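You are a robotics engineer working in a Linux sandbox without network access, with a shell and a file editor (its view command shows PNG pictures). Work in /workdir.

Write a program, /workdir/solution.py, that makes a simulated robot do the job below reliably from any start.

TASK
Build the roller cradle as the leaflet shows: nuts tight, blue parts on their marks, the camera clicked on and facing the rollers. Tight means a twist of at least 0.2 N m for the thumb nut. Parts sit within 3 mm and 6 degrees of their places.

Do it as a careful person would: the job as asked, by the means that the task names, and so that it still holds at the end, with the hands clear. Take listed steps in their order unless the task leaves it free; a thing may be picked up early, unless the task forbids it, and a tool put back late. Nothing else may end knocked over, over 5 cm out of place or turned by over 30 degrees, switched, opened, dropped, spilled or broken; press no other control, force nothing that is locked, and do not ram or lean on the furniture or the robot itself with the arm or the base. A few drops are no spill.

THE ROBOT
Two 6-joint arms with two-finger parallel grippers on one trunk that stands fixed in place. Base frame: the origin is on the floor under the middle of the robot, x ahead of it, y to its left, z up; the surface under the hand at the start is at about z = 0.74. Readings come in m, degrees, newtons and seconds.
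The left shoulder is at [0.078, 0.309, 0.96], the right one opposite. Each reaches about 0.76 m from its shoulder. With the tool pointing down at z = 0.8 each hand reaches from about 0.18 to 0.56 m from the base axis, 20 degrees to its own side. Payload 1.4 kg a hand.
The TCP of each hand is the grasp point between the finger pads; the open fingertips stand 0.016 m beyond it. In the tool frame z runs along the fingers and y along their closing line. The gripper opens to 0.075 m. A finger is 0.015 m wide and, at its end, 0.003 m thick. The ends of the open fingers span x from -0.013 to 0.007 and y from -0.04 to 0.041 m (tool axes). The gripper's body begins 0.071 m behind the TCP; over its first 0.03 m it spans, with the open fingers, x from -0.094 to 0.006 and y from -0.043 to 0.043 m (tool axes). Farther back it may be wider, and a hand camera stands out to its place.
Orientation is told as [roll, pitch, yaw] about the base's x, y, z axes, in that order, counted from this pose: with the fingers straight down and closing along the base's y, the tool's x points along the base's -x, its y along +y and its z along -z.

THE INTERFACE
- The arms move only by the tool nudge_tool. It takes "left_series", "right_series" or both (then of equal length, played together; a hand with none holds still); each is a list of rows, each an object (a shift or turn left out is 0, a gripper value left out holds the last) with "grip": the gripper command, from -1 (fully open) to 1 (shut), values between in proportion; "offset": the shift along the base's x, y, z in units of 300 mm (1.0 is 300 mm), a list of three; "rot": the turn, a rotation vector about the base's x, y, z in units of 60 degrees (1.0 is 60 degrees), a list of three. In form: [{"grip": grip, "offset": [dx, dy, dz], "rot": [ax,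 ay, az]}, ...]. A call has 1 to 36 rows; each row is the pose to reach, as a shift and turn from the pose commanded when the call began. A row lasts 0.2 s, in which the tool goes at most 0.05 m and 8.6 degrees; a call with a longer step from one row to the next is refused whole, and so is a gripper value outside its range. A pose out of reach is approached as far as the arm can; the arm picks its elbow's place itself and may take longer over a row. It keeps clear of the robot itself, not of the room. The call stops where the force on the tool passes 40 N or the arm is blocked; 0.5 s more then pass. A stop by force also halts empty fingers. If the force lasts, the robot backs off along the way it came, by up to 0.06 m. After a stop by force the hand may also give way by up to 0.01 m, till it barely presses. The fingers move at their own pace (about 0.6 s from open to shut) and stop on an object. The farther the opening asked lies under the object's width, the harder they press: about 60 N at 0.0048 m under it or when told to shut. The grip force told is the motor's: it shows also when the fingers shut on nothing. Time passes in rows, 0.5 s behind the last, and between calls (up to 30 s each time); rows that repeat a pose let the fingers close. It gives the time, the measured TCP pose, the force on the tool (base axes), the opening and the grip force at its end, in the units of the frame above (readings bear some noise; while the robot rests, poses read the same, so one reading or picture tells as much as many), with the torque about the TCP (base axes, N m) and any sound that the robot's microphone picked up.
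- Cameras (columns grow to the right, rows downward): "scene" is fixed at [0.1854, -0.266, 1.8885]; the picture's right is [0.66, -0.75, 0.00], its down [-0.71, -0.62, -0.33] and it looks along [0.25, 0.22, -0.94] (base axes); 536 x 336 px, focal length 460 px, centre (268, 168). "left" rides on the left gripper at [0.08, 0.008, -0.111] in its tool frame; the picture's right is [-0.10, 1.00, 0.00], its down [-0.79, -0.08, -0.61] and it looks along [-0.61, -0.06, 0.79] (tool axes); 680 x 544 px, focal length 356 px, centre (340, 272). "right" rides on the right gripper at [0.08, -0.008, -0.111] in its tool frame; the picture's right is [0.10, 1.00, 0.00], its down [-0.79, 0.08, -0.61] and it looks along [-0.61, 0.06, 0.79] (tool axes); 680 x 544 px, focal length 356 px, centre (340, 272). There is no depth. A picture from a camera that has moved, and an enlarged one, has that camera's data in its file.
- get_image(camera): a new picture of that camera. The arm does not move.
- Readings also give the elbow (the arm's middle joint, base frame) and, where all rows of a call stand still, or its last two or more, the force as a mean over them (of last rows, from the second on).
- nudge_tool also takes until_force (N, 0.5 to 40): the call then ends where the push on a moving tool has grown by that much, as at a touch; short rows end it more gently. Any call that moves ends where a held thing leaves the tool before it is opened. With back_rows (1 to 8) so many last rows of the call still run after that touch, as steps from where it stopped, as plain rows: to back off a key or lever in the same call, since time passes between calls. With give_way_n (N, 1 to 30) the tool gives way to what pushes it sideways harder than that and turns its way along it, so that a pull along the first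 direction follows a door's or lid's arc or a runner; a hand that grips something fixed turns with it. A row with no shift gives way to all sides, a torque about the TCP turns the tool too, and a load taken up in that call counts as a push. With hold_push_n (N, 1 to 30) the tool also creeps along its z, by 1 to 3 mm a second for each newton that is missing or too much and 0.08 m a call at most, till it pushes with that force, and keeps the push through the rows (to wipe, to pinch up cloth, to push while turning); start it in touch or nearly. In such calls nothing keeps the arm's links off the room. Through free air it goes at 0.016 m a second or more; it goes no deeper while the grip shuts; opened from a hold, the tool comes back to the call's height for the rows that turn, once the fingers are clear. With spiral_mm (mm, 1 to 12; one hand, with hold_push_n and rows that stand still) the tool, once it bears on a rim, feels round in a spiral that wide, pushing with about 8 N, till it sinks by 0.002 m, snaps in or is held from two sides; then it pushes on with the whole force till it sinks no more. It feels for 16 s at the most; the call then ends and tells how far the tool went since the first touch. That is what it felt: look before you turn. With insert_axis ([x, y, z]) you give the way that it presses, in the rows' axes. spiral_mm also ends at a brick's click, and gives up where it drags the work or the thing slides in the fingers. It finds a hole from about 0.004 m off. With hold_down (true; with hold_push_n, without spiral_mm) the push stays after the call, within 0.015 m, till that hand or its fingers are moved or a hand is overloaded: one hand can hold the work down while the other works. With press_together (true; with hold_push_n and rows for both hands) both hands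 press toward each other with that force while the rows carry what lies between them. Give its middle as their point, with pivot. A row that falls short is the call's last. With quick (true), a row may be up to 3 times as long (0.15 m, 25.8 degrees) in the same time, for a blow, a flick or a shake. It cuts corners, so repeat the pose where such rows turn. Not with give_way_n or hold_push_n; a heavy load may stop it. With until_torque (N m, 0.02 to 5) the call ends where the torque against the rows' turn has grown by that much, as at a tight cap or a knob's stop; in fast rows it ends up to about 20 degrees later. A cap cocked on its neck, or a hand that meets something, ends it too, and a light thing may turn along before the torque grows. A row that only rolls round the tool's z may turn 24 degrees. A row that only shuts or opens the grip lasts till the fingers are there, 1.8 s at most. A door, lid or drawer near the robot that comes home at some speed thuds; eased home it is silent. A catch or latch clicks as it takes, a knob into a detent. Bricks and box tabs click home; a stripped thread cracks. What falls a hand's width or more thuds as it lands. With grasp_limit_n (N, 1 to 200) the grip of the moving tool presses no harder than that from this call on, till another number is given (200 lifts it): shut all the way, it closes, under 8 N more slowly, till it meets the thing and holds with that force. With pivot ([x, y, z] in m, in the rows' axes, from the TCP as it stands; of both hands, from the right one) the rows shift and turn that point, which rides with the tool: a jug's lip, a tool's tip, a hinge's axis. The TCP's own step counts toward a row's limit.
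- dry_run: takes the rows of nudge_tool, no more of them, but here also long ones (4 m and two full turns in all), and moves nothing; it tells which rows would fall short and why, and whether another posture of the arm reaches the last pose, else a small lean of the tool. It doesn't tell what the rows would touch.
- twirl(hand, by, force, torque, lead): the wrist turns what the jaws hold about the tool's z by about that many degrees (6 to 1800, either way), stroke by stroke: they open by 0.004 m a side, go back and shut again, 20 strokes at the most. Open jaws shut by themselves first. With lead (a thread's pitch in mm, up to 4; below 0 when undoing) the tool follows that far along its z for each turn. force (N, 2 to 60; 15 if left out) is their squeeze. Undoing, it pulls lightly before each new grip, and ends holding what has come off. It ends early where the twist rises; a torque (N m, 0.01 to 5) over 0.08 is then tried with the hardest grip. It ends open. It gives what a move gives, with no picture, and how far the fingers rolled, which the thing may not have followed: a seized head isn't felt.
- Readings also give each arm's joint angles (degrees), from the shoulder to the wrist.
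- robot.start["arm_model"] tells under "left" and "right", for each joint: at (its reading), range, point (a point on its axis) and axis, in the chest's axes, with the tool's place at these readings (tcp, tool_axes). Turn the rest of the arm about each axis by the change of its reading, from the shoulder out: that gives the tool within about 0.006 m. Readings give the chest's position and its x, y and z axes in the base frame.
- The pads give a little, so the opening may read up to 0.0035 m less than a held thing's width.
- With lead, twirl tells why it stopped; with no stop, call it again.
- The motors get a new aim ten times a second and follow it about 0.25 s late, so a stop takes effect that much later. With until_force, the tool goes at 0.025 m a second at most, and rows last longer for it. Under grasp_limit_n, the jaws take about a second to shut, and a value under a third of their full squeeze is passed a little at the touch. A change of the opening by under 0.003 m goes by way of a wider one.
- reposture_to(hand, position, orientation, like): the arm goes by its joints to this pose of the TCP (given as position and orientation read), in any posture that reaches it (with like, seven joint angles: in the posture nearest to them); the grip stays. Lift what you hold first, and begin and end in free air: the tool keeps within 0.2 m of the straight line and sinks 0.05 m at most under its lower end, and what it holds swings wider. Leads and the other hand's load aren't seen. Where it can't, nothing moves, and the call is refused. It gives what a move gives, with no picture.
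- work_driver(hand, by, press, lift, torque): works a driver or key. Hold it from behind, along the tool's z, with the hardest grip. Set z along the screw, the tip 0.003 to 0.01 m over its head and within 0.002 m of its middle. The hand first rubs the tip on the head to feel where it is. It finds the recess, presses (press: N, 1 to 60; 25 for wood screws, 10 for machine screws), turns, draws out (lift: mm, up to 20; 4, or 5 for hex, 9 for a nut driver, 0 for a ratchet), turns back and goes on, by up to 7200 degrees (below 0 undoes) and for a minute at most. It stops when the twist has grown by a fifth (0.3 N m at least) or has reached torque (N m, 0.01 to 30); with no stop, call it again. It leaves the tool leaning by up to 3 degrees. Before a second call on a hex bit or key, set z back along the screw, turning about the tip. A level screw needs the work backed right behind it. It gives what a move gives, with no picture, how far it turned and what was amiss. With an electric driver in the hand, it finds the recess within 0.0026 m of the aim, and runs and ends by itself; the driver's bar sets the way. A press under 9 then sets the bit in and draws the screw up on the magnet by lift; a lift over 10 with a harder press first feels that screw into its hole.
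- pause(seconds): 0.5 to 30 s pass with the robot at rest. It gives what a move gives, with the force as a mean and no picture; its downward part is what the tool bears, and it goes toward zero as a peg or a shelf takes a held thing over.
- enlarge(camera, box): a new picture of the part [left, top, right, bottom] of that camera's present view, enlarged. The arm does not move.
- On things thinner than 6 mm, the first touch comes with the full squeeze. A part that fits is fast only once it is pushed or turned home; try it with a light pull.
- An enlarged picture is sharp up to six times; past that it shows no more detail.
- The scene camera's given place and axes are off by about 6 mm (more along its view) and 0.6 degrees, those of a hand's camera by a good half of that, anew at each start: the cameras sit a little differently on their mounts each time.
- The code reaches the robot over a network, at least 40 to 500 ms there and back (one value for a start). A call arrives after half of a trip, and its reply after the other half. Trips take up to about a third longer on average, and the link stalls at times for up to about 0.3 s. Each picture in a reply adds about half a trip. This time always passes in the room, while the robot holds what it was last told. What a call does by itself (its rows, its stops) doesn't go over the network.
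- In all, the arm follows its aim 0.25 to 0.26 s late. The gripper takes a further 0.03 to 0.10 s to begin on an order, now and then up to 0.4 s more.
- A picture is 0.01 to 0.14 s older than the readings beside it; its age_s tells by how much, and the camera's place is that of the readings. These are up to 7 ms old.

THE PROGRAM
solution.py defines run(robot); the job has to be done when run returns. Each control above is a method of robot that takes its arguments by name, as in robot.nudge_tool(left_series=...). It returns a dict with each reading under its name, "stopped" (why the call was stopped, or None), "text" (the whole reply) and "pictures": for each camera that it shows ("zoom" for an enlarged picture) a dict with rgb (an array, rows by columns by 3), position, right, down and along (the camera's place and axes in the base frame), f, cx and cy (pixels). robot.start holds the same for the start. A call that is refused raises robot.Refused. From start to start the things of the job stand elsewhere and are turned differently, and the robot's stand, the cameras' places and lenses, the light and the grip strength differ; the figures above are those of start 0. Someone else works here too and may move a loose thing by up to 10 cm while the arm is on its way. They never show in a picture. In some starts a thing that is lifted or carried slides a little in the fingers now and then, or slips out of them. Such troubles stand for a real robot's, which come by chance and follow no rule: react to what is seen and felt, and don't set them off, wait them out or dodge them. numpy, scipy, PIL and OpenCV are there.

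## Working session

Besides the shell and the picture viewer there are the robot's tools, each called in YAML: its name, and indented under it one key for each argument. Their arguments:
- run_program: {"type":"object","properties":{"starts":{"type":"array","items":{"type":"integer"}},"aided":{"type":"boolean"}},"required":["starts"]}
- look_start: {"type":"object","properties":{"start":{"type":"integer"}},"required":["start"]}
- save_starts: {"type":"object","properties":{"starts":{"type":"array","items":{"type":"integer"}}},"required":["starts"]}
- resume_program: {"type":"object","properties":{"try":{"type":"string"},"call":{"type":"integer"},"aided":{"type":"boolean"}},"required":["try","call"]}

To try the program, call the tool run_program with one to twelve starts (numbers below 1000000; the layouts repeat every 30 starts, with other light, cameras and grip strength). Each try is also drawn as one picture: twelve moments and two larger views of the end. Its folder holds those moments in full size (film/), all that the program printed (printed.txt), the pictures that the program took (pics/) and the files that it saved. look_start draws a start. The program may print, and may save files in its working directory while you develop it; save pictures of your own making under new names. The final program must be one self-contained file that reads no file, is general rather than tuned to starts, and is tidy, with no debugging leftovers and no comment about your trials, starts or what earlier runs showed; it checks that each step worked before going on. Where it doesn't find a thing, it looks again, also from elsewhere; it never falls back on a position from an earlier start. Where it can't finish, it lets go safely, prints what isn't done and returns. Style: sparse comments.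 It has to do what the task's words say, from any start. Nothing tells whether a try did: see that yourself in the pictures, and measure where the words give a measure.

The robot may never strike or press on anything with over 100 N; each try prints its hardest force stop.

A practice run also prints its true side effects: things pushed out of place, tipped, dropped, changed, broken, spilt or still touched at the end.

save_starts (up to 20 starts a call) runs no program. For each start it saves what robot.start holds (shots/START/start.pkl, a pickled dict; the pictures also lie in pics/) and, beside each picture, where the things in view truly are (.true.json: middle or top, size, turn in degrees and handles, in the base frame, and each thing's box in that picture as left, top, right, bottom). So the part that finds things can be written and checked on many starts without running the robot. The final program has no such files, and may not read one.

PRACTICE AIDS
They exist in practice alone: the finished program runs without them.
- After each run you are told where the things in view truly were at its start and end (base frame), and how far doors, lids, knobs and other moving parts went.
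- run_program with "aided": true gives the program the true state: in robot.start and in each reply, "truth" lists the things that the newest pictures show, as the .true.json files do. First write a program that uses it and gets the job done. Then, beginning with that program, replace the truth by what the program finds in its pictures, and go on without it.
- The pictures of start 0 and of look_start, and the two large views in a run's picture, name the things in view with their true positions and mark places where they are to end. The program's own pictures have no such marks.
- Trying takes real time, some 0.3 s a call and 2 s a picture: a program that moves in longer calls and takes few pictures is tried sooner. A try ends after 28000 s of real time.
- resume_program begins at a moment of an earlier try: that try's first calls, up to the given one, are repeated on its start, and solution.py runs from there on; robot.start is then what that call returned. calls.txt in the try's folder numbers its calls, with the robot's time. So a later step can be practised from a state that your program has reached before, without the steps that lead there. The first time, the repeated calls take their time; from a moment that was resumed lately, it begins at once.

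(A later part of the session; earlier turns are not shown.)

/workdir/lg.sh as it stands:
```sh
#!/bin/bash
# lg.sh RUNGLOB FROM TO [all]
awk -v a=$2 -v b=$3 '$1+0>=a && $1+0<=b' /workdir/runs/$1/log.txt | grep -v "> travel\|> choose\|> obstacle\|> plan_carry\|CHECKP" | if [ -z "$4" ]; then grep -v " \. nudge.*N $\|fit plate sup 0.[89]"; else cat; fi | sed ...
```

```bash
cd /workdir && cat src/m_job.py
```

```text
# ---------------------------------------------------------------- handling parts

def clearance(thing, tool):
    """How far the tool must rise for its fingertips to be level with the thing's top."""
    return max(apply(thing.T, thing.shape.corners)[:, 2].max() - apply(tool, finger_points(0))[:, 2].min(), 0)


class Hands(Eyes):
    def find_again(self, arm, view, thing, least):
        score = self.see(arm, view, [thing], least)
        if score is not None and score < least:
            self.world.refute(thing)
            self.lost = thing.centre
            raise Trouble(f'the {thing.kind.name} is not where it was')

    def take_hold(self, thing, carry):
        arm, kind, world = carry.arm, thing.kind, self.world

        def grasp():
            return kind.nearest_twin(thing.T, carry.start) @ carry.approach

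        height, planned, self.recent = clearance(thing, grasp()), strain(arm, grasp()[None]), []
        self.travel(arm, arm.above(grasp(), height + 0.025), carry.opening)
        view = self.look(arm)
        self.find_again(arm, view, thing, 0.5)
        self.review(arm, view, [t for t in world.things if t.kind.pinches and not t.built and 0 < norm(t.centre - thing.centre) < 0.15])
        if not Relief(world.bodies(thing)).admits(shifted(grasp(), EZ * 0.003)[None], carry.opening - MM)[0]:
            raise Trouble(f'something stands too near the {kind.name}')
        if strain(arm, grasp()[None]) > planned + 2.5:
            raise Trouble(f'the {kind.name} needs another grasp')
        arm.glide([arm.above(grasp(), height + 0.005)])
        slack = np.clip((carry.opening - carry.width) / MM / 8, 0.6, 2)
        arm.settle(arm.cal.tool(arm.above(grasp(), height + 0.003)), (slack, slack, 2.5, 1.5, 1.5, 1.5))
        arm.glide([arm.above(grasp(), h) for h in np.linspace(height, 0.002, int(height / 0.008) + 2)[1:]])
        self.find_again(arm, self.look(arm, thing.centre, 1.5), thing, 0.4)
        arm.settle(grasp())
        before = inv(arm.tool) @ kind.nearest_twin(thing.T, carry.start)
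        arm.grip(0)
        if not -4.5 * MM < arm.gap - carry.width < 2 * MM or arm.gap < 2 * MM:
            arm.grip(carry.opening)
            raise Trouble(f'the {kind.name} is not gripped')
        offset = difference(before @ carry.approach, np.eye(4)) * (1, 0, 1, 0, 1, 0)
        arm.held, arm.hold, arm.width = thing, moved(np.eye(4), offset) @ inv(carry.grasp), carry.width

    def pick(self, thing, carry):
        self.take_hold(thing, carry)
        arm, kind = carry.arm, thing.kind
        low = arm.tool[2, 3]
        arm.rise(0.032 if kind is RAIL else 0.04)
        if arm.tool[2, 3] < low + 0.018:
            self.let_go(arm, carry.opening)
            raise Trouble(f'the {kind.name} is stuck')
        self.look(arm, apply(arm.carried, thing.shape.centre), 1 if kind is RAIL else 1.8)

    def press(self, arm, T, force):
        """Lowers the held thing toward T and gives how far it stays above that."""
        path = arm.line(T @ inv(arm.hold), 3)
        arm.move(arm.led(path) + [arm.pushing(path[-1], force, arm.hold[:3, 3])] * 2)
        return (arm.carried - T)[2, 3]

    def let_go(self, arm, opening):
        thing = arm.held
        thing.T, arm.held = arm.carried, None
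        arm.move([arm.q])
        arm.grip(opening)
        arm.rise(clearance(thing, arm.tool) + 0.02, step=8)

    def set_down(self, arm, T=None):
        """Puts the held thing on the table, at T if the hold allows that."""
        thing, world = arm.held, self.world
        relief = Relief(world.bodies(thing))
        stances = [] if T is None else [Stance([arm], thing.kind, T, relief, grasps=arm.grasps)]
        if not stances or np.isinf(stances[0].costs.min()):
            stances = stopovers(world, [arm], thing.kind, relief, thing.kind.rests, arm.grasps)
        best = min(stances, key=lambda s: s.costs.min() + 9 * (s.T[2, 2] < 0.9), default=None)
        if best is None or np.isinf(best.costs.min()):
            raise Trouble(f'there is no free place for the {thing.kind.name}')
        T, tool, opening = best.chosen(0, 0)
        self.travel(arm, arm.above(tool, 0.025))
        self.look(arm)
        arm.glide(arm.line(shifted(T, EZ * 0.007) @ inv(arm.hold), 6))
        self.press(arm, shifted(T, -EZ * MM), -EZ * 2)
        self.let_go(arm, opening)
        thing.T, thing.level, thing.doubt = T, True, 3.0
        self.find_again(arm, self.look(arm), thing, 0.5)

    def align(self, arm, goal, height, zoom=1.8, limits=(0.5, 0.5, 1.3, 1, 1, 0.7)):
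        """Holds the thing so far above its goal, by sight."""
        for _ in range(5):
            self.look(arm, apply(goal(), EZ * (height + 0.01)), zoom)
            T, point = shifted(goal(), EZ * height) @ inv(arm.hold), arm.hold[:3, 3]
            if np.abs(arm.miss(T, point, limits)[0]).max() < 1.4:
                return
            arm.settle(T, limits, point)
            limits = np.multiply(limits, (1.05, 1.05, 1.1, 1.3, 1.3, 1.15))

    def insert(self, arm, place, goal, rest):
        """Brings the held thing down, past each rim in turn, till it is `rest` above its goal."""
        def height():
            return (arm.carried - goal())[2, 3]

        def lower(level):
            if height() > level + 0.008:
                arm.glide(arm.line(shifted(goal(), EZ * (level + 0.005)) @ inv(arm.hold), 3))
            T = shifted(goal(), EZ * level)
            arm.settle(T @ inv(arm.hold), (0.6, 0.6, 1.2, 2, 2, 1.3), arm.hold[:3, 3], 4)
            if height() > level + 0.002:
                self.press(arm, T, -EZ * 1.5)
            return height() < max(level + 0.002, min(place.entries[-1] - 0.004, 0.005))

        for _ in range(6):
            self.align(arm, goal, place.entries[0] + 0.003)
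            down = all(lower(level) for level in [*(place.entries - 0.004), rest])
            if arm.clicked or down and norm((arm.carried - goal())[:2, 3]) < 0.004:
                return
            arm.rise(max(place.entries[0] + 0.004 - height(), 0.003))
        raise Trouble(f'the {place.kind.name} does not go in')

    def insert_rail(self, arm, place, goal):
        """The rail is tipped so that one edge dips between the brackets, laid against them and righted."""
        def tipped(angle, way):
            return turned(goal(), goal()[:3, 0] * -way * angle * DEG, apply(goal(), EY * way * 10 * MM))

        top = place.entries[0]
        strains = {way: strain(arm, (shifted(tipped(14, way), EZ * top) @ inv(arm.hold))[None])[0] for way in (1, -1)}
        ways = [way for way in sorted(strains, key=strains.get) if strains[way] <= min(strains.values()) + 1]
        for way in (ways * 5)[:5]:
            side = goal()[:3, 1] * way
            self.align(arm, lambda: shifted(tipped(14, way), -side * 0.003), top + 0.004, 1, (0.8, 0.8, 1.5, 0.4, 1, 0.4))
            for angle, depth, back, push in ((14, 5, 3, 0), (14, 8, 0, 3), (7, 14, 0, 2), (0, 20, 0, 0)):
                self.press(arm, shifted(tipped(angle, way), EZ * (top - depth * MM) - side * back * MM), side * push - EZ * angle / 5)
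            self.look(arm)
            if (arm.carried - goal())[2, 3] < top - 0.012 and self.lay_rail(arm, place, goal):
                return
            arm.rise(top + 0.012 - (arm.carried - goal())[2, 3])
        raise Trouble('the rail does not go in')

    def lay_rail(self, arm, place, goal):
        """Its ends are out of sight; one that comes down on its pin shows in the rail's slope."""
        for _ in range(8):
            self.align(arm, goal, place.entries[1] + 0.004, 1, (2, 0.6, 2, 0.8, 4, 2))
            if self.press(arm, goal(), -EZ * 5) < 0.002:
                return True
            self.look(arm)
            arm.hold = arm.hold @ pose(EX * np.sign(arm.carried[2, 0]) * 0.002)

    def click(self, arm, goal):
        for force in (1, 2, 3, 4.5, 6, 9, 13, 18):
            if not arm.clicked:
                arm.move([arm.pushing(arm.joints(goal() @ inv(arm.hold)), -EZ * force, arm.hold[:3, 3])] * 2)
        arm.move([arm.q])
        if not arm.clicked:
            raise Trouble('the camera does not click')

    def slide_to(self, arm, mark):
        self.align(arm, lambda: arm.held.kind.nearest_twin(mark, arm.carried), 0.5 * MM, 1.5, (0.8, 0.5, 1, 1, 1, 1.5))

    def stroke(self, arm, seat, grasp, angles, heights, force=0, **options):
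        """Turns the hand about the stud, easing in and out, from the first angle and height to the last."""
        def path(rows):
            shares = (1 - np.cos(np.linspace(0, math.pi, rows + 1))) / 2
            a, h = (np.interp(shares, np.linspace(0, 1, len(v)), v) for v in (angles, heights))
            return [arm.joints(shifted(turned(seat, -EZ * a[k]), EZ * h[k]) @ grasp) for k in range(rows + 1)]

        way = path(int(12 * np.abs(np.diff(path(12), axis=0) / PACE).max()) + 2)[1:]
        return arm.send([arm.pushing(q, EZ * force) for q in arm.led(way)] + [way[-1]], **options)

    def start_nut(self, arm, seat):
        arm.grip(LIGHT_GRIP)
        self.stroke(arm, seat, inv(arm.hold), (0, 70 * DEG), (THREAD, THREAD - 70 * DEG * LEAD), -3)
        self.let_go(arm, WIDE_GRIP)

    def screw(self, nut, seat):
        """Runs the thumb nut down its stud, stroke by stroke, with a grip that slips before the thread suffers."""
        arm, grasp, seat, span = plan_strokes(self.arms, Relief(self.world.bodies(nut)), seat)
        nut.T, nut.level, nut.doubt = shifted(seat, EZ * (nut.T - seat)[2, 3]), False, 1.5
        self.travel(arm, arm.above(nut.T @ grasp, 0.02), WIDE_GRIP)
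        seated = False
        for k in range(int(1.5 * THREAD / LEAD / span) + 4):
            if k % 3 == 0 or seated:
                self.find_again(arm, self.look(arm, nut.centre, 1.8), nut, 0.45)
            height = (nut.T - seat)[2, 3]
            if not arm.settle(shifted(seat, EZ * height) @ grasp, (2, 2, 1.6, 2, 2, 5)):
                raise Trouble('the fingers do not get to the thumb nut')
            if seated and height < 0.8 * MM:
                if self.tighten(arm, seat, grasp, span):
                    arm.held, arm.hold = nut, inv(arm.tool) @ seat
                    self.let_go(arm, WIDE_GRIP)
                    return arm
            else:
                arm.grip(LIGHT_GRIP)
                pace = {'quick': True} if height > span * LEAD + 0.5 * MM else {'until_torque': 0.1}
                seated = self.stroke(arm, seat, grasp, (0, span), (max(height, 0), max(height - span * LEAD, 0)), **pace)
                seated = seated or height < span * LEAD
            angle = (heading(seat[:, 0]) - heading((arm.tool @ inv(grasp))[:, 0]) + 1) % (2 * math.pi) - 1
            height = max(height - angle * LEAD, 0)
            nut.T = shifted(seat, EZ * height)
            arm.grip(WIDE_GRIP)
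            self.stroke(arm, seat, grasp, (min(angle, span), 0), height + np.array([2, 5, 5, 4, 0.5]) * MM, quick=True)
        raise Trouble('the thumb nut does not run down')

    def tighten(self, arm, seat, grasp, span):
        arm.grip(0)
        for angle in np.arange(8 * DEG, min(span, 90 * DEG), 4 * DEG):
            arm.move([arm.joints(turned(seat, -EZ * angle) @ grasp)] * 2)
            if arm.twist(seat[:3, 3]) > TIGHT:
                return True


# ---------------------------------------------------------------- the job

PATIENCE = 12


class Job(Hands):
    def __init__(self, robot):
        super().__init__(robot)
        self.steps, self.lost = leaflet_steps(), None

    @property
    def places(self):
        return [place for step in self.steps for place in step]

    def loose_at(self, place):
        return next((t for t in self.world.all(place.kind) if not t.built and norm((t.T - place.goal(self.plate))[:3, 3]) < 0.011), None)

    def choose(self, places):
        """The loose thing that suits the first of these places best, with the others in mind."""
        world, kind = self.world, places[0].kind
        things = [t for t in world.all(kind) if not t.built]
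        if not things:
            raise Trouble(f'no loose {kind.name} is found')
        sources = [Stance(self.arms, kind, t.T, Relief(world.bodies(t))).costs for t in things]
        relief = Relief(world.bodies(*things))
        targets = [Stance(self.arms, kind, p.goal(self.plate), relief).costs for p in places if p.kind is kind][:len(things)]
        costs = np.array([[min((s + t).min(), min(s.min(), 20) + min(t.min(), 20) + 2 * REGRASP) for s in sources] for t in targets])
        costs[0] *= 1.1
        return things[min(itertools.permutations(range(len(things))), key=lambda p: sum(c[i] for c, i in zip(costs, p)))[0]]

    def obstacle(self, thing, place):
        """A loose part that is in the way of taking the thing to its place."""
        world, goal = self.world, place.goal(self.plate)
        loose = [t for t in world.things if t.kind.pinches and not t.built and t is not thing and t.kind is not ROLLER]
        for other in loose:
            if not Relief([other.body]).spares(goal[None], thing.shape.skin[0], 8, -2)[0]:
                return other

        def cost(*gone):
            relief = Relief(world.bodies(thing, *gone))
            return (min(source_stance(self.arms, thing, relief).costs.min(), 30)
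                    + min(target_stance(self.arms, place, goal, relief).costs.min(), 30))

        near = [t for t in loose if min(norm(t.centre - p) for p in (thing.centre, goal[:3, 3])) < 0.2 + t.shape.radius]
        if near and cost() > cost(*near) + 6:
            return min(near, key=lambda t: cost(t) - cost(*[o for o in near if o is not t]))

    def seat(self, arm, place):
        thing, kind = arm.held, place.kind
        stance = target_stance([arm], place, place.goal(self.plate), Relief(self.world.bodies(thing)), arm.grasps)
        if np.isinf(stance.costs.min()):
            raise Trouble(f'the {kind.name} sits badly in the fingers')
        end, tool, opening = stance.chosen(0, 0)

        def goal():
            return kind.nearest_twin(place.goal(self.plate), end)

        self.travel(arm, arm.above(tool, place.entries[0] + 0.015))
        arm.clicked = False
        if kind is RAIL:
            self.insert_rail(arm, place, goal)
        else:
            self.insert(arm, place, goal, {NUT: THREAD, CAMERA: 0.002}.get(kind, 0))
        if kind is BRACKET:
            self.press(arm, goal(), goal()[:3, 1] * 2 - EZ * 1.5)
        if kind is CAMERA:
            self.click(arm, goal)
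            place.base.thing.doubt = 1.5
        place.tried = True
        if kind is NUT:
            return self.start_nut(arm, goal())
        self.leave(arm, place, opening)
        self.accept(arm, thing, place)

    def leave(self, arm, place, opening):
        """Lets go; what rides on the rail is first slid to its mark."""
        try:
            if place.kind in (SADDLE, STOP, POST, CAMERA):
                self.slide_to(arm, place.mark(self.plate))
        finally:
            self.let_go(arm, opening)

    def accept(self, arm, thing, place):
        thing.T, thing.level, thing.doubt = place.kind.nearest_twin(place.goal(self.plate), thing.T), False, 1.5
        self.find_again(arm, self.look(arm, thing.centre, 1 if place.kind is RAIL else 1.6), thing, 0.45)
        if not place.holds(thing, self.plate):
            raise Trouble(f'the {place.kind.name} is not in its place')
        place.fill(thing)

    def astray(self, place):
        return place.kind.colour == BLUE and abs((inv(place.mark(self.plate)) @ place.thing.T)[0, 3]) > min(1.3 + 0.2 * place.slides, 2.5) * MM

    def true_up(self, place):
        """Slides a blue part along the rail to its mark; the post goes by the camera once that is on."""
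        place.slides += 1
        handle = next((p for p in self.places if p.base is place and p.kind is CAMERA and p.thing), place)
        stance = Stance(self.arms, handle.kind, handle.thing.T, Relief(self.world.bodies(handle.thing)))
        carry = Carry(self.arms, stance, stance)
        if np.isinf(carry.cost):
            raise Trouble(f'no grasp reaches the {handle.kind.name}')
        self.take_hold(handle.thing, carry)
        self.leave(carry.arm, handle, carry.opening)
        self.accept(carry.arm, place.thing, place)

    def recover(self):
        """Frees the hands and looks for what was lost."""
        world = self.world
        for arm in self.arms:
            if arm.held and not arm.holding:
                self.lost = arm.carried[:3, 3] * FLAT + EZ * PLATE_TOP
                world.things.remove(arm.held)
                arm.held = None
            if arm.tool[2, 3] < TABLE_Z + 0.15:
                arm.rise(0.05)
            if arm.held:
                thing = arm.held
                self.set_down(arm)
                world.things.remove(thing)
                self.lost = thing.centre
        for place in self.places:
            if place.thing not in world.things:
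                place.thing = None
        self.inspect([p for p in self.places if p.tried and not p.thing])
        if self.lost is not None:
            lost, self.lost = self.lost, None
            self.hunt(lost)
        if world.lacking(PARTS):
            self.overview()
            self.search(PARTS)

    def inspect(self, places):
        """Looks from above whether these places have their parts, and how those stand."""
        world = self.world
        for roll, doubt in ((0, 2), (-60, 4), (60, 4)):
            view = point = None
            for place in sorted(places, key=lambda p: p.mark(self.plate)[1, 3]):
                goal = place.goal(self.plate)
                if not view or norm(goal[:2, 3] - point[:2]) > 0.07:
                    point = goal[:3, 3]
                    arm = self.look_at(point, 0.24, roll)
                    view = arm and self.look(arm)
                thing = place.thing or self.loose_at(place) or Thing(place.kind, goal)
                thing.level, thing.doubt = False, doubt
                if view and (self.see(arm, view, [thing]) or 0) > 0.5 and place.holds(thing, self.plate):
                    world.things += [thing] * (thing not in world.things)
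                    places.remove(place)
                    if place.kind is not NUT:
                        place.fill(thing)
        for place in places:
            if place.thing:
                world.things.remove(place.thing)
            place.thing, place.tried = None, False

    def advance(self, places):
        """Does one move toward filling the first of these places."""
        place, goal = places[0], places[0].goal(self.plate)
        nut = place.kind is NUT and self.loose_at(place)
        if nut:
            return self.accept(self.screw(nut, goal), nut, place)
        thing = self.choose(places)
        obstacle = self.obstacle(thing, place)
        carry = plan_carry(self.world, self.arms, *([obstacle] if obstacle else [thing, place, goal]))
        if carry is None:
            self.world.refute(obstacle or thing)
            self.lost = (obstacle or thing).centre
            raise Trouble(f'no grasp reaches the {(obstacle or thing).kind.name}')
        self.pick(obstacle or thing, carry)
        if carry.end is goal:
            self.seat(carry.arm, place)
        else:
            self.set_down(carry.arm, carry.end)

    def next_move(self):
        """Gives True once there is nothing left to do."""
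        for place in self.places:
            if place.base and place.thing:
                place.thing.T = place.kind.nearest_twin(place.goal(self.plate), place.thing.T)
        astray = [p for p in self.places if p.thing and self.astray(p)]
        unfinished = next(filter(None, ([p for p in step if not p.thing] for step in self.steps)), [])
        if astray and not any(p.base is astray[0] for p in unfinished):
            self.true_up(astray[0])
        elif unfinished:
            self.advance(unfinished)
        else:
            self.inspect([p for p in self.places if p.kind in RIDERS])
            return all(p.thing and not self.astray(p) for p in self.places)

    def assemble(self):
        patience, most, troubled = PATIENCE, 0, False
        while patience:
            try:
                if troubled:
                    self.recover()
                troubled = False
                if not self.surveyed:
                    self.survey()
                if self.next_move():
                    return
            except (Trouble, self.robot.Refused) as trouble:
                print(f'Trying again: {trouble}.')
                troubled = self.plate is not None
            built = sum(bool(p.thing) for p in self.places)
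            patience, most = PATIENCE if built > most else patience - 1, max(built, most)

    def withdraw(self):
        """Empties the hands, takes them clear and tells what is not done."""
        for arm in self.arms * 3:
            try:
                if arm.held:
                    self.set_down(arm)
                if arm.tool[2, 3] < TABLE_Z + 0.15:
                    arm.rise(0.05)
                self.park(arm)
            except (Trouble, self.robot.Refused):
                arm.held = arm.held if arm.holding else None
        undone = [p.kind.name for p in self.places if not p.thing or self.astray(p)]
        print('Not in place: ' + ', '.join(undone) + '.' if undone else 'The cradle is built.')


def run(robot):
    job = Job(robot)
    try:
        job.assemble()
    finally:
        job.withdraw()
```

```bash
cd /workdir && W=170 ./lg.sh 027_start152 1114 1166 | grep -v "fit saddle\|fit stop" | head -90; ls runs/027_start152/o | tail -60 | tr '\n' ' '
```

```text
1114 1887.6 fit post sup 0.90 seen 32 d [-0.0 0.1 -0.0 -0.0 -0.0 -0.0] x2 0
1114 1887.6 BUILT <at end stop [-138 0]> [-0.9 0.5 0.5 0.1 0.1 -0.0]
1114 1887.6 > true_up <at camera post [138 0]>
1116 1894.5 . repos r 0 [96.2 -524.2 1029.9] F [-1 1 -1] Tz -0.03 gap 75.0 0N 
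1118 1899.7 fit post sup 0.78 seen 62 d [-0.1 -0.0 0.1 0.2 0.0 0.0] x2 0
1118 1899.7 fit camera sup 0.89 seen 72 d [-0.0 -0.1 0.1 -0.0 0.0 0.1] x2 0
1120 1902.5 settle 1 [-0.6 2.2 -2.3 -0.0 -0.1 0.4] -> [-0.4 1.0 -0.9 -0.1 0.0 0.2] 
1122 1904.1 fit post sup 0.87 seen 102 d [0.0 -0.2 0.3 0.1 -0.0 -0.0] x2 0
1122 1904.1 fit camera sup 0.92 seen 81 d [-0.0 -0.1 0.0 0.1 0.0 0.0] x2 0
1123 1905.7 settle 1 [1.4 -1.0 -1.5 0.2 -0.1 0.2] -> [-0.1 -0.6 0.3 0.1 0.0 0.2] 
1124 1907.2 > slide_to right
1124 1907.2 > align right 0.0005 1.5
1125 1907.2 fit post sup 0.86 seen 103 d [0.1 0.4 -0.0 0.1 0.1 0.1] x2 0
1125 1907.2 fit camera sup 0.93 seen 59 d [-0.2 0.5 0.1 0.9 -0.5 -0.3] x2 1
1126 1908.7 settle 1 [0.1 -1.0 0.3 -0.7 0.6 0.2] -> [0.1 0.1 0.2 -0.3 0.3 -0.1] 
1127 1908.7 fit post sup 0.84 seen 103 d [-0.0 -1.7 0.4 -0.2 0.4 0.4] x2 2
1127 1908.7 fit camera sup 0.94 seen 59 d [-0.1 0.1 -0.1 0.1 0.0 0.2] x2 0
1127 1908.7 > let_go right 0.0595
1130 1913.2 > accept right <camera post [489 -199 801]> <at camera post [138 0]>
1131 1913.2 fit post sup 0.79 seen 94 d [0.1 -0.2 0.2 0.1 0.1 0.1] x2 0
1131 1913.2 fit post sup 0.78 seen 85 d [-0.1 0.0 -0.1 0.1 -0.0 0.1] x2 0
1131 1913.2 BUILT <at camera post [138 0]> [1.4 -0.2 0.7 -0.0 0.1 0.7]
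1131 1913.2 > true_up <at end stop [-138 0]>
1133 1919.7 . repos l 0 [96.0 523.8 1028.9] F [-0 1 -0] Tz 0.00 gap 74.4 0N 
1137 1927.9 settle 1 [-1.7 -2.9 -3.8 -0.0 0.1 -0.3] -> [1.0 -1.7 1.9 -0.0 -0.3 -0.1] 
1142 1933.4 settle 3 [-0.9 -1.1 -2.5 0.2 -0.5 0.1] -> [0.2 0.2 0.6 -0.1 -0.2 0.0] 
1143 1934.4 > slide_to left
1143 1934.4 > align left 0.0005 1.5
1144 1934.4 > let_go left 0.0342
1147 1938.8 > accept left <end stop [489 79 803]> <at end stop [-138 0]>
1148 1938.8 BUILT <at end stop [-138 0]> [-0.4 0.2 1.1 0.5 0.1 0.1]
1148 1938.8 > inspect <at saddle [-42 0]>
1150 1945.6 . repos r 0 [98.6 -523.1 1029.6] F [-1 -2 0] Tz -0.04 gap 59.5 0N 
1152 1950.3 fit post sup 0.83 seen 65 d [0.1 0.0 -0.1 -0.0 -0.1 -0.0] x2 0
1152 1950.3 fit post sup 0.85 seen 62 d [0.0 -0.0 -0.2 0.0 -0.4 -0.0] x2 0
1152 1950.3 BUILT <at camera post [138 0]> [1.4 0.4 0.2 0.5 -0.1 0.7]
1152 1950.3 fit camera sup 0.79 seen 66 d [-0.2 -0.2 1.4 1.1 -6.2 -0.2] x2 3
1154 1953.9 fit post sup 0.82 seen 49 d [0.1 -0.0 -0.2 -0.2 0.0 -0.2] x2 0
1154 1953.9 fit roller sup 0.92 seen 40 d [-0.1 -0.1 0.3 -0.2 0.7 -0.5] x2 0
1154 1953.9 BUILT <at roller [0 -23]> [-0.5 -0.4 1.2 -0.0 -0.5 -2.3]
1154 1953.9 BUILT <at saddle [42 0]> [0.3 0.4 -1.0 0.0 -0.9 -0.2]
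1154 1953.9 fit roller sup 0.88 seen 35 d [0.2 -0.0 -0.4 -1.2 0.0 0.1] x2 0
1154 1953.9 BUILT <at roller [0 23]> [-1.0 -0.2 -0.1 -0.0 -1.4 -0.5]
1156 1956.5 fit roller sup 0.90 seen 37 d [-0.2 -0.2 0.2 -0.8 0.7 -0.1] x2 0
1156 1956.5 BUILT <at roller [0 -23]> [0.8 0.5 1.2 -0.0 -0.9 -0.2]
1156 1956.5 BUILT <at saddle [-42 0]> [0.3 0.8 -0.7 -0.1 -0.5 0.4]
1156 1956.5 fit roller sup 0.81 seen 31 d [-0.5 -0.5 0.3 -2.1 0.4 0.1] x2 0
1156 1956.5 BUILT <at roller [0 23]> [0.3 0.2 0.6 0.0 -2.1 1.1]
1158 1963.8 . repos l 0 [96.1 524.8 1030.7] F [-1 -0 -0] Tz -0.01 gap 34.4 0N 
1160 1969.3 fit post sup 0.90 seen 33 d [0.0 -0.1 0.0 -0.0 0.1 -0.0] x2 0
1160 1969.3 BUILT <at end stop [-138 0]> [-0.8 0.6 0.1 -0.1 0.1 0.1]
1162 1976.2 . repos r 0 [97.0 -524.2 1029.5] F [1 0 -1] Tz -0.02 gap 75.0 0N 
1164 1981.3 fit camera sup 0.79 seen 60 d [-0.5 -0.5 2.5 1.0 -1.5 -0.2] x2 1
1166 1987.8 fit camera sup 0.85 seen 68 d [0.1 0.1 1.2 -0.4 -4.4 0.4] x2 1
1166 1987.8 < inspect cpu 3
1166 1987.8 > advance <at camera [0 0]>
1166 1987.8 TROUBLE no loose camera is found
1166 1987.8 PRINT Trying again: no loose camera is found.
1166 1987.8 > recover
1166 1987.8 > inspect
1166 1987.8 > overview
1196_camera.jpg 1196_plate.jpg 1196_post.jpg 1196_saddle.jpg 1196_stop.jpg 1200_plate.jpg 1200_saddle.jpg 1200_stop.jpg 1205_plate.jpg 1205_saddle.jpg 1205_stop.jpg 1209_plate.jpg 1209_saddle.jpg 1209_stop.jpg 1213_plate.jpg 1213_saddle.jpg 1213_stop.jpg 1218_plate.jpg 1218_post.jpg 1218_saddle.jpg 1218_stop.jpg 1220_plate.jpg 1220_saddle.jpg 1220_stop.jpg 1222_plate.jpg 1222_post.jpg 1222_saddle.jpg 1222_stop.jpg 1224_plate.jpg 1224_post.jpg 1224_saddle.jpg 1224_stop.jpg 1241_camera.jpg 1241_plate.jpg 1241_post.jpg 1241_rack.jpg 1241_saddle.jpg 1243_plate.jpg 1243_post.jpg 1243_rack.jpg 1243_saddle.jpg 1245_plate.jpg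 1245_post.jpg 1245_saddle.jpg 1245_stop.jpg 1249_plate.jpg 1249_post.jpg 1249_saddle.jpg 1249_stop.jpg 1254_plate.jpg 1254_post.jpg 1254_saddle.jpg 1254_stop.jpg 1261_plate.jpg 1261_saddle.jpg 1261_stop.jpg 1265_plate.jpg 1265_post.jpg 1265_saddle.jpg 1265_stop.jpg 
```

```bash
cd /workdir && cat src/l_eyes.py src/g_things.py
```

```text
# ---------------------------------------------------------------- looking

class Eyes:
    """Keeps the world and the arms' calibration in step with the pictures."""

    def __init__(self, robot):
        self.robot, self.world = robot, World()
        self.arms = [Arm(robot, 'left'), Arm(robot, 'right')]
        self.plate, self.surveyed, self.recent = None, False, []

    def travel(self, arm, q, opening=None):
        for other in self.arms:
            if other is not arm and q is not arm.home:
                self.park(other)
        if arm.parked:
            arm.anchor()
        way = plan_way(arm, Relief(self.world.bodies(arm.held)), q, opening)
        arm.glide(np.vstack([arm.eased(a, b) for a, b in zip(way, way[1:])]), opening)

    def park(self, arm):
        if not arm.parked:
            self.travel(arm, arm.home)

    def scene_view(self):
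        """The scene camera's picture, pieced together from enlargements."""
        view = View(self.robot.get_image(camera='scene')['pictures']['scene'])
        size = np.array(view.rgb.shape[1::-1])
        k = int(np.clip(math.ceil(1000 * norm(view.T[:3, 3] - (0.5, 0, TABLE_Z)) / view.f), 2, 4))
        tiles, counts = np.unique(view.project(GRID[16:310:7, 30:-50:9]).reshape(-1, 2) * k // size, axis=0, return_counts=True)
        view.rgb = cv2.resize(view.rgb, None, fx=k, fy=k, interpolation=cv2.INTER_CUBIC)
        for tile in tiles[(counts > 8) & (tiles >= 0).all(1) & (tiles < k).all(1)].astype(int):
            left, top, right, bottom = box = np.concatenate([tile * size, (tile + 1) * size])
            sharp = np.asarray(self.robot.enlarge(camera='scene', box=(box / k).tolist())['pictures']['zoom']['rgb'])
            coarse = view.rgb[top:bottom, left:right]
            coarse[:] = np.minimum(cv2.resize(sharp, size) * coarse.mean((0, 1)) / sharp.mean((0, 1)), 255)
        view.f, view.c = view.f * k, (view.c + 0.5) * k - 0.5
        return view

    def robot_bodies(self, looking=None):
        bodies = [body for arm in self.arms if arm is not looking for body in arm.bodies()]
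        if looking:
            bodies += finger_bodies(looking.tool, looking.gap) + [(PALM, looking.tool), (DECK, looking.cal.base)]
        return bodies

    def blockers(self, arm, *but):
        if arm and arm.held:
            arm.held.T = arm.carried
        return self.robot_bodies(arm) + [t.body for t in self.world.things if t not in but and t.kind not in (PLATE, BOARD)]

    def see_fingers(self, arm, view):
        cal, tool = arm.cal, arm.tool
        H = np.eye(cal.x.size)[6 * cal.CAMERA:6 * cal.CAMERA + 6]
        B = -lever(-view.T[:3, 3]) @ np.kron(np.eye(2), tool[:3, :3]) @ cal.doubt(H)
        fit = Fit(view, finger_bodies(tool, arm.gap), [(B, (0, 1)), (freedom(tool[:3, 3], 0.5, 0.3), (0, 1))], [(PALM, tool)])
        if fit.search().refine().support.min() > 0.4:
            cal.learn(H, fit.x[:6], fit.cov[:6, :6])
            view.T = arm.tool @ cal.mount
        return fit

    def see(self, arm, view, things, least=0.5):
        """Fits the things and the camera's pose together; gives the first one's score, or None if it is hidden."""
        first, blockers = things[0], self.blockers(arm, *things)
        bodies = [(t.shape, self.world.settled(t)) for t in things]
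        if colour_match(view, *bodies[0], blockers)[1] < (0.08 if first is self.plate else 0.2):
            return None
        freedoms = [(loose_freedom(*body, t.doubt, t.level), [k]) for k, (t, body) in enumerate(zip(things, bodies)) if t.doubt]
        freedoms += [(slide(self.plate.T[:3, 0] * 2.5), [k]) for k, t in enumerate(things) if t.built and t.kind in RIDERS]
        if arm:
            H = arm.cal.sensitivity(*arm.state)
            freedoms.append((-lever(-arm.tool[:3, 3]) @ arm.cal.doubt(H), range(len(things))))
        fit = best_fit(view, bodies, freedoms, blockers)
        score = fit.support[0] * ramp(colour_match(view, first.shape, fit.poses()[0], blockers)[0], 0.25, 0.6)
        if score > least:
            if arm:
                arm.cal.learn(H, fit.x[-6:], fit.cov[-6:, -6:])
                before, view.T = view.T, arm.tool @ arm.cal.mount
            for thing, T, support in zip(things, fit.poses(), fit.support):
                if thing.doubt and support > least:
                    thing.T = view.T @ inv(before) @ T if arm else T
        return score

    def see_hold(self, arm, view):
        """Finds how the held thing sits in the fingers."""
        tool, thing, blockers = arm.tool, arm.held, self.blockers(arm, arm.held)
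        if not arm.holding:
            raise Trouble(f'the {thing.kind.name} has slipped')
        fits = []
        for k in (1, 4):
            B = freedom(apply(tool, PAD), np.array([1.5 * k, 0.6, 1.5 * k]), np.array([1.2, 3 * k, 1.2]), tool)
            fits.append(best_fit(view, [(thing.shape, arm.carried)], [(B, [0])], blockers))
            if fits[-1].support[0] > 0.7:
                break
        fit = max(fits, key=lambda f: f.support[0])
        if fit.support[0] < 0.4:
            raise Trouble(f'the {thing.kind.name} is not seen in the fingers')
        arm.hold = inv(tool) @ fit.poses()[0]

    def look(self, arm, point=None, zoom=1):
        view = arm.picture(point, zoom)
        built = [t for t in self.world.things if t.built and t is not arm.held and view.shows(t.centre)]
        self.see(arm, view, [self.plate] + built)
        for thing in built:
            if thing.kind.colour == BLUE:
                self.see(arm, view, [thing], 0.7)
        if arm.held:
            self.see_hold(arm, view)
        return view

    def review(self, arm, view, things):
        """Corrects these things by the picture, and forgets those that are plainly not there."""
        for thing in things:
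            near = not arm or norm(thing.centre - view.T[:3, 3]) < 0.42
            if near and colour_match(view, *thing.body, self.blockers(arm, thing))[1] > 0.5:
                score = self.see(arm, view, [thing], 0.6 if arm else 0.5) or 0
                if score > 0.6 and arm:
                    thing.doubt, thing.score = min(thing.doubt, 3), max(thing.score, score)
                elif score < 0.4 and thing.kind.pinches and (arm and thing.score < 0.7 or bare_at(view, thing)):
                    self.world.things.remove(thing)

    def scan(self, arm, view):
        """Goes over all that a hand's picture shows."""
        world = self.world
        self.review(arm, view, [t for t in world.things if not t.built and t.kind not in (PLATE, LEAFLET)])
        finder = Finder(world, view, self.robot_bodies(arm), self.recent)
        self.recent = self.recent[-2:] + [(view, finder.robot)]
        finder.find([BOARD], 0.08, 0.012, 0.55, 2)
        finder.find_parts(0.62)
        finder.find_on_plate(0.65)
        world.unchecked *= 1 - sample(finder.unexplained, view.project(GRID)) * view.shows(GRID, 50) * (
            np.linalg.norm(GRID - view.T[:3, 3], axis=-1) < 0.42)

    def look_at(self, point, distance=0.28, roll=0):
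        """Brings the nearer hand's camera over the point; gives that arm, or None."""
        for arm in sorted(self.arms, key=lambda a: norm(point - ARM_BASE[a.side]) + 0.1 * norm(point - a.tool[:3, 3])):
            q = plan_view(arm, Relief(self.world.bodies()), point, distance, roll)
            if q is not None:
                self.travel(arm, q, OPEN)
                return arm

    def scan_at(self, point, distance=0.28):
        arm = self.look_at(point, distance)
        if arm:
            self.scan(arm, self.look(arm))
        self.world.unchecked[np.linalg.norm((GRID - point) * FLAT, axis=-1) < 0.06] = 0

    def hunt(self, point):
        """Looks at a place from several sides, as long as parts lack."""
        for aside in ((0, 0, 0), (0, 0.1, 0), (0, -0.1, 0), (-0.08, 0, 0)):
            self.scan_at(point + aside, 0.26)
            if not self.world.lacking(PARTS) and all(t.doubt <= 3 for t in self.world.things if norm(t.centre - point) < 0.05):
                break

    def calibrate(self, arm):
        for x, distance, roll in ((60, 0.3, 0), (0, 0.26, 70), (110, 0.24, -70), (60, 0.22, 20)):
            point = apply(self.plate.T, -EX * arm.sign * x * MM)
            q = plan_view(arm, Relief(self.world.bodies()), point, distance, roll * arm.sign)
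            if q is not None:
                self.travel(arm, q, 0.05)
                view = arm.picture()
                self.see_fingers(arm, view)
                if (self.see(arm, view, [self.plate]) or 0) > 0.5 and self.lettering(view, 1) > 3 * self.lettering(view, -1) + 0.01:
                    self.plate.T = self.plate.T @ PLATE.twins[1]
                if roll == 20:
                    self.scan(arm, view)

    def lettering(self, view, side):
        """How much print runs along that side of the plate; the names of its marks belong on the -y side."""
        band = apply(self.plate.T, np.array(list(itertools.product(range(-160, 160), side * np.arange(49, 59), [0]))) * MM)
        ink = cv2.morphologyEx(view.tones[..., 2], cv2.MORPH_TOPHAT, np.ones((5, 5)))
        return (sample(ink, view.project(band)) * view.shows(band)).mean()

    def find_plate(self, view):
        world = self.world
        Finder(world, view, self.robot_bodies()).find_furniture()
        Finder(world, view, []).find_furniture()
        for arm in self.arms:
            if world.lacking([PLATE, LEAFLET]):
                self.travel(arm, LOOKOUT * (-arm.sign, 1, 1, 1, 1, 1), OPEN)
                Finder(world, arm.picture(), self.robot_bodies(arm)).find_furniture()
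                self.park(arm)
        if world.lacking([PLATE]):
            raise Trouble('the plate is not found')
        self.plate = world.all(PLATE)[0]
        T = PLATE.nearest_twin(self.plate.T, standing(0, 0, 0, -math.pi / 2))
        self.plate.T, self.plate.doubt = standing(*T[:2, 3], PLATE_TOP, heading(T[:, 0])), 0

    def overview(self):
        for arm in self.arms:
            self.park(arm)
        world, view = self.world, self.scene_view()
        if self.plate is None:
            self.find_plate(view)
        for thing in [t for t in world.things if t.kind.pinches and not t.built and bare_at(view, t)]:
            world.things.remove(thing)
        finder = Finder(world, view, self.robot_bodies())
        finder.find_parts(Finder.GOOD)
        finder.find_parts()
        known = Finder(world, view, []).unexplained
        world.unchecked = cv2.erode(np.where(view.shows(GRID), sample(known * (1 - view.colours[..., WOOD]), view.project(GRID)), 1), None)

    def search(self, kinds):
        """Looks closely at what is only roughly known and, while one of these kinds lacks, at what is not yet seen."""
        world, tried = self.world, []
        likely = (REACH < 0.77) & (GRID[..., 0] > 0.19) & (np.abs(GRID[..., 1]) < 0.62)
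        for _ in range(24):
            hand = max(self.arms, key=lambda a: norm(a.q - a.home)).tool[:3, 3]
            rough = [t for t in world.things if t.doubt > 3 and t.kind is not LEAFLET and t not in tried]
            unseen = world.unchecked * likely * (0.3 + world.table) * (Relief(world.bodies()).under(GRID, 4) < PLATE_TOP + MM)
            unseen = cv2.GaussianBlur(unseen, (0, 0), 12)
            if rough:
                tried.append(min(rough, key=lambda t: norm(t.centre - hand)))
                self.scan_at(np.mean([t.centre for t in rough if norm(t.centre - tried[-1].centre) < 0.17], axis=0))
                if tried[-1].doubt > 3 and tried[-1].kind.pinches:
                    world.things = [t for t in world.things if t is not tried[-1]]
                    self.hunt(tried[-1].centre)
            elif world.lacking(kinds) and unseen.max() > 0.02:
                self.scan_at(GRID[np.unravel_index(unseen.argmax(), unseen.shape)])
            else:
                return

    def survey(self):
        self.overview()
        for arm in self.arms:
            self.calibrate(arm)
        self.surveyed = True
        self.search(PARTS)


# ---------------------------------------------------------------- the kinds of things and the leaflet's plan

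PAD, TIP = np.array([-2, 0, 8]) * MM, np.array([2, 0, 11.5]) * MM
OPEN = 75 * MM
THREAD, LEAD = 7.2 * MM, 1.25 * MM / (2 * math.pi)
LIGHT_GRIP, WIDE_GRIP = 24.2 * MM, 39 * MM
TIGHT = 0.45  # N m at the motors; their friction takes about 0.1 of it
DOWN = np.diag([-1.0, 1, -1])


class Kind:
    """pinches: (middle of the pads, closing axis, width, cost); the shape repeats `turns` times about z, `rolls` about x."""

    def __init__(self, name, shape, count=1, turns=1, rolls=1, pinches=()):
        self.name, self.shape, self.count, self.pinches = name, shape, count, pinches
        self.colour = shape.solids[0].colour
        self.twins = np.array([turned(standing(0, 0, 0, 2 * math.pi * i / turns), EX * 2 * math.pi * k / rolls, shape.centre)
                               for i in range(turns) for k in range(rolls)])
        self.axle = EZ * (turns > 4) + EX * (rolls > 4)
        self.weight = sum(s.hull.volume * (20e3 if s.colour == METAL else 10e3) for s in shape.solids)
        self.looks, self.reliefs = {}, {}

    @cached_property
    def rests(self):
        """Poses in which it lies still on a level floor, the upright one first."""
        solids, corners, hull = self.shape.solids, self.shape.corners, self.shape.outer.hull
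        middle = np.average([s.centre for s in solids], 0, [s.hull.volume for s in solids])
        found = []
        for down in [-EZ] + list(hull.equations[:, :3]) * bool(self.pinches):
            tipped = unit(circle(-EZ, 2, 0.1)) @ self.lying(down)[:3, :3]
            steady = ((corners - middle) @ tipped.T).max(0).min() > ((corners - middle) @ down).max() - 0.02 * MM
            if not found or steady and all((self.twins[:, :3, :3] @ down @ -T[2, :3]).max() < 0.93 for T in found):
                found.append(self.lying(down))
        return found

    @cached_property
    def props(self):
        """Poses in which it leans on something."""
        found = list(self.rests)
        for down in unit(np.random.default_rng(0).normal(size=(300 * bool(self.pinches), 3))):
            if all((self.twins[:, :3, :3] @ down @ -T[2, :3]).max() < (0.98 if self.axle.any() else 0.87) for T in found):
                found.append(self.lying(down))
        return found[len(self.rests):]

    def lying(self, down):
        axis = np.cross(down, -EZ)
        R = rot((unit(axis) if norm(axis) > 1e-6 else EX) * math.acos(np.clip(-down[2], -1, 1)))
        return pose(np.append(-(R @ self.shape.centre)[:2], (self.shape.corners @ down).max()), R)

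    @cached_property
    def grasps(self):
        """Tool poses in the thing's frame, with their widths and costs."""
        found = []
        for middle, axis, width, cost in self.pinches:
            for y, pad in itertools.product((axis, -axis), (PAD, TIP)):
                z = -EZ if abs(y[2]) < 0.5 else EX
                for lean in range(-40, 61, 10) if self.axle @ axis else [*range(-180, 180, 5), -58, -53, 53, 58]:
                    R = rot(y * -lean * DEG) @ np.array([np.cross(y, z), y, z]).T
                    found.append((pose(np.array(middle) * MM - R @ pad, R), width * MM, cost + 1.5 * (pad is TIP)))
        found = [g for g in found if self.shape.distance(apply(g[0], finger_points(g[1]))).min() > -0.4 * MM]
        return [np.array(c) for c in zip(*found)]

    def repeats(self, rest):
        return (self.twins[:, :3, :3] @ rest[2, :3] @ rest[2, :3] > 0.999).sum()

    def relief(self, T):
        """The thing's own relief as it lies, and the transform from the base frame into that relief."""
        level = T[:3, 0] if abs(T[2, 0]) < 0.7 else T[:3, 1]
        centred = inv(standing(T[0, 3], T[1, 3], T[2, 3] - 1, heading(level)))
        key = tuple(np.round(T[2, :3] * 30))
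        if key not in self.reliefs:
            self.reliefs[key] = Relief([(self.shape, centred @ T)])
        return self.reliefs[key], centred

    def nearest_twin(self, T, like):
        twins = T @ self.twins
        T = twins[np.argmax((twins[:, :3, :3] * like[:3, :3]).sum((1, 2)))]
        axle = T[:3, :3] @ self.axle
        return turned(T, axle * (axle @ difference(like, T)[3:]))

    def look(self, way):
        """Edges and skin that are seen from about this direction of the thing's frame."""
        key = tuple(np.round(unit(way) * 5).astype(int))
        if key not in self.looks:
            shape, eye = self.shape, self.shape.centre + unit(way) * 8 * self.shape.radius
            i, outline = shape.facing(np.eye(4), eye)
            weight = shape.length[i] * np.where(outline | (shape.kind[i] == Shape.HOLE), 1, 0.3)
            i = i[np.searchsorted(np.cumsum(weight), (np.arange(140) + 0.5) / 140 * weight.sum())]
            i = i[~shape.hides(np.eye(4), eye, shape.points[i] + unit(shape.n1[i] + shape.n2[i]) * 0.1 * MM)]
            self.looks[key] = (shape.points[i], shape.tangents[i], *shape.skin_in_sight(np.eye(4), eye))
        return self.looks[key]


def cloud(solids, step):
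    return np.vstack([np.vstack([s.corners, s.skin(step * MM)[0]]) for s in solids])


FINGERTIP = cloud(FINGERS[1].solids[:1], 4)


def finger_points(gap, points=FINGERTIP):
    return np.vstack([(points + EY * gap / 2) * (1, s, 1) for s in (-1, 1)])


PLATE = Kind('plate', plate_shape(), turns=2)
LEAFLET = Kind('leaflet', leaflet_shape())
BOARD = Kind('board', board_shape(), turns=4)
RACK = Kind('rack', rack_shape(), turns=2)
SLOTS = [pose((0, y * MM, 30.3 * MM)) for y in (-75, -25, 25, 75)]
FULL_RACK = Kind('rack', Shape(RACK.shape.solids + [lathe(T[:3, 3] / MM, 0, [(-7, 18), (7, 18)], RED) for T in SLOTS], step=4), turns=2)
BRACKET = Kind('bracket', bracket_shape(), 4, pinches=[
    ((0, -17.95, 27), EY, 4.1, 0), ((0, -17.95, 24), EX, 50, 0.6), ((0, -17.95, 33), EX, 50, 2),
    ((-19, -17.95, 34), EY, 4.1, 4), ((19, -17.95, 34), EY, 4.1, 4)])
NUT = Kind('thumb nut', nut_shape(), 4, 24, pinches=[((0, 0, 46), EY, 26.2, 0), ((0, 0, 24), EY, 13.9, 2)])
RAIL = Kind('rail', rail_shape(), 1, 2, 4, [((x, 0, 12), EY, 20, (x / 30) ** 2) for x in range(-60, 61, 20)])
SADDLE = Kind('saddle', saddle_shape(), 2, 2, pinches=[
    ((0, 0, 38), EX, 25, 0), ((0, 0, 46), EX, 25, 2), ((0, 0, 11), EY, 36, 2), ((0, 28, 40), EX, 25, 4), ((10.5, 0, 42), EY, 70, 5)])
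ROLLER = Kind('roller', roller_shape(), 4, 2, 24, [((0, 0, 17.5), EX, 15, 0.3), ((0, 0, 3), EY, 36, 0)])
STOP = Kind('end stop', stop_shape(), pinches=[
    ((-5, 0, 78), EY, 35.7, 0), ((-2.7, 0, 83), EX, 18.2, 0), ((-5, 0, 50), EY, 35.7, 0.5), ((-5, 0, 45), EX, 13.6, 1)])
POST = Kind('camera post', post_shape(), 1, 2, pinches=[
    ((0, 0, z), axis, 17.8, (72 - z) / 50) for axis in (EX, EY) for z in (72, 48)])
CAMERA = Kind('camera', camera_shape(), pinches=[
    ((0, 0, 16), EY, 43.5, 0), ((4.5, 0, 16), EX, 34.7, 0.6), *(((s * 6, 0, 23), EY, 43.5, 4) for s in (-1, 1)),
    *(((0, s * 16, 23), EX, 25.6, 4) for s in (-1, 1))])
PARTS = [RAIL, SADDLE, STOP, POST, ROLLER, CAMERA, NUT, BRACKET]
RIDERS = [SADDLE, STOP, POST, ROLLER, CAMERA]


class Thing:
    """doubt: how far (mm) it may be from T; level: it lies plainly on its floor; built: it is in its place."""

    def __init__(self, kind, T, score=1.0, level=True):
        self.kind, self.shape, self.T, self.score, self.level = kind, kind.shape, T, score, level
        self.doubt, self.built = 7.0, False

    @property
    def centre(self):
        return apply(self.T, self.shape.centre)

    @property
    def body(self):
        return self.shape, self.T


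class Place:
    """Where a part belongs (mm, degrees) on its base, and how far above that its holes or slots begin to engage."""

    def __init__(self, kind, x, y, z, yaw, entries, base=None):
        self.kind, self.base, self.thing, self.tried, self.slides = kind, base, None, False, 0
        self.local, self.entries = standing(x * MM, y * MM, z * MM, yaw * DEG), np.array(entries) * MM

    def mark(self, plate):
        return (self.base.mark(plate) if self.base else plate.T) @ self.local

    def goal(self, plate):
        """The place on its base as that truly stands."""
        base = self.base
        return base.kind.nearest_twin(base.thing.T, base.mark(plate)) @ self.local if base and base.thing else self.mark(plate)

    def holds(self, thing, plate):
        """Blue parts may still be slid along the rail, and nuts turned down."""
        offset = (inv(self.kind.nearest_twin(self.goal(plate), thing.T)) @ thing.T)[:3, 3]
        return norm(offset * (self.kind.colour != BLUE, 1, 0.25 if self.kind is NUT else 1)) < 2.8 * MM

    def fill(self, thing):
        thing.built, thing.level, thing.doubt, self.thing = True, True, 0.7, thing


def leaflet_steps():
    corners = [(a, b) for b in (1, -1) for a in (-1, 1)]
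    saddles = [Place(SADDLE, x, 0, 0.5, 0, [19.5]) for x in (-42, 42)]
    post = Place(POST, 138, 0, 0.5, 0, [19.5])
    return [[Place(BRACKET, a * 95, b * 30.4, 0, 90 - 90 * b, [17, 9]) for a, b in corners],
            [Place(NUT, a * 108, b * 36.4, 4.1, 0, [13]) for a, b in corners],
            [Place(RAIL, 0, 0, 0, 0, [40, 13])],
            saddles,
            [Place(ROLLER, 0, b * 23.1, 48.4, 0, [23.4, 8], saddle) for saddle in saddles for b in (1, -1)],
            [Place(STOP, -138, 0, 0.5, 0, [19.5]), post],
            [Place(CAMERA, 0, 0, 88, 180, [8], post)]]
```

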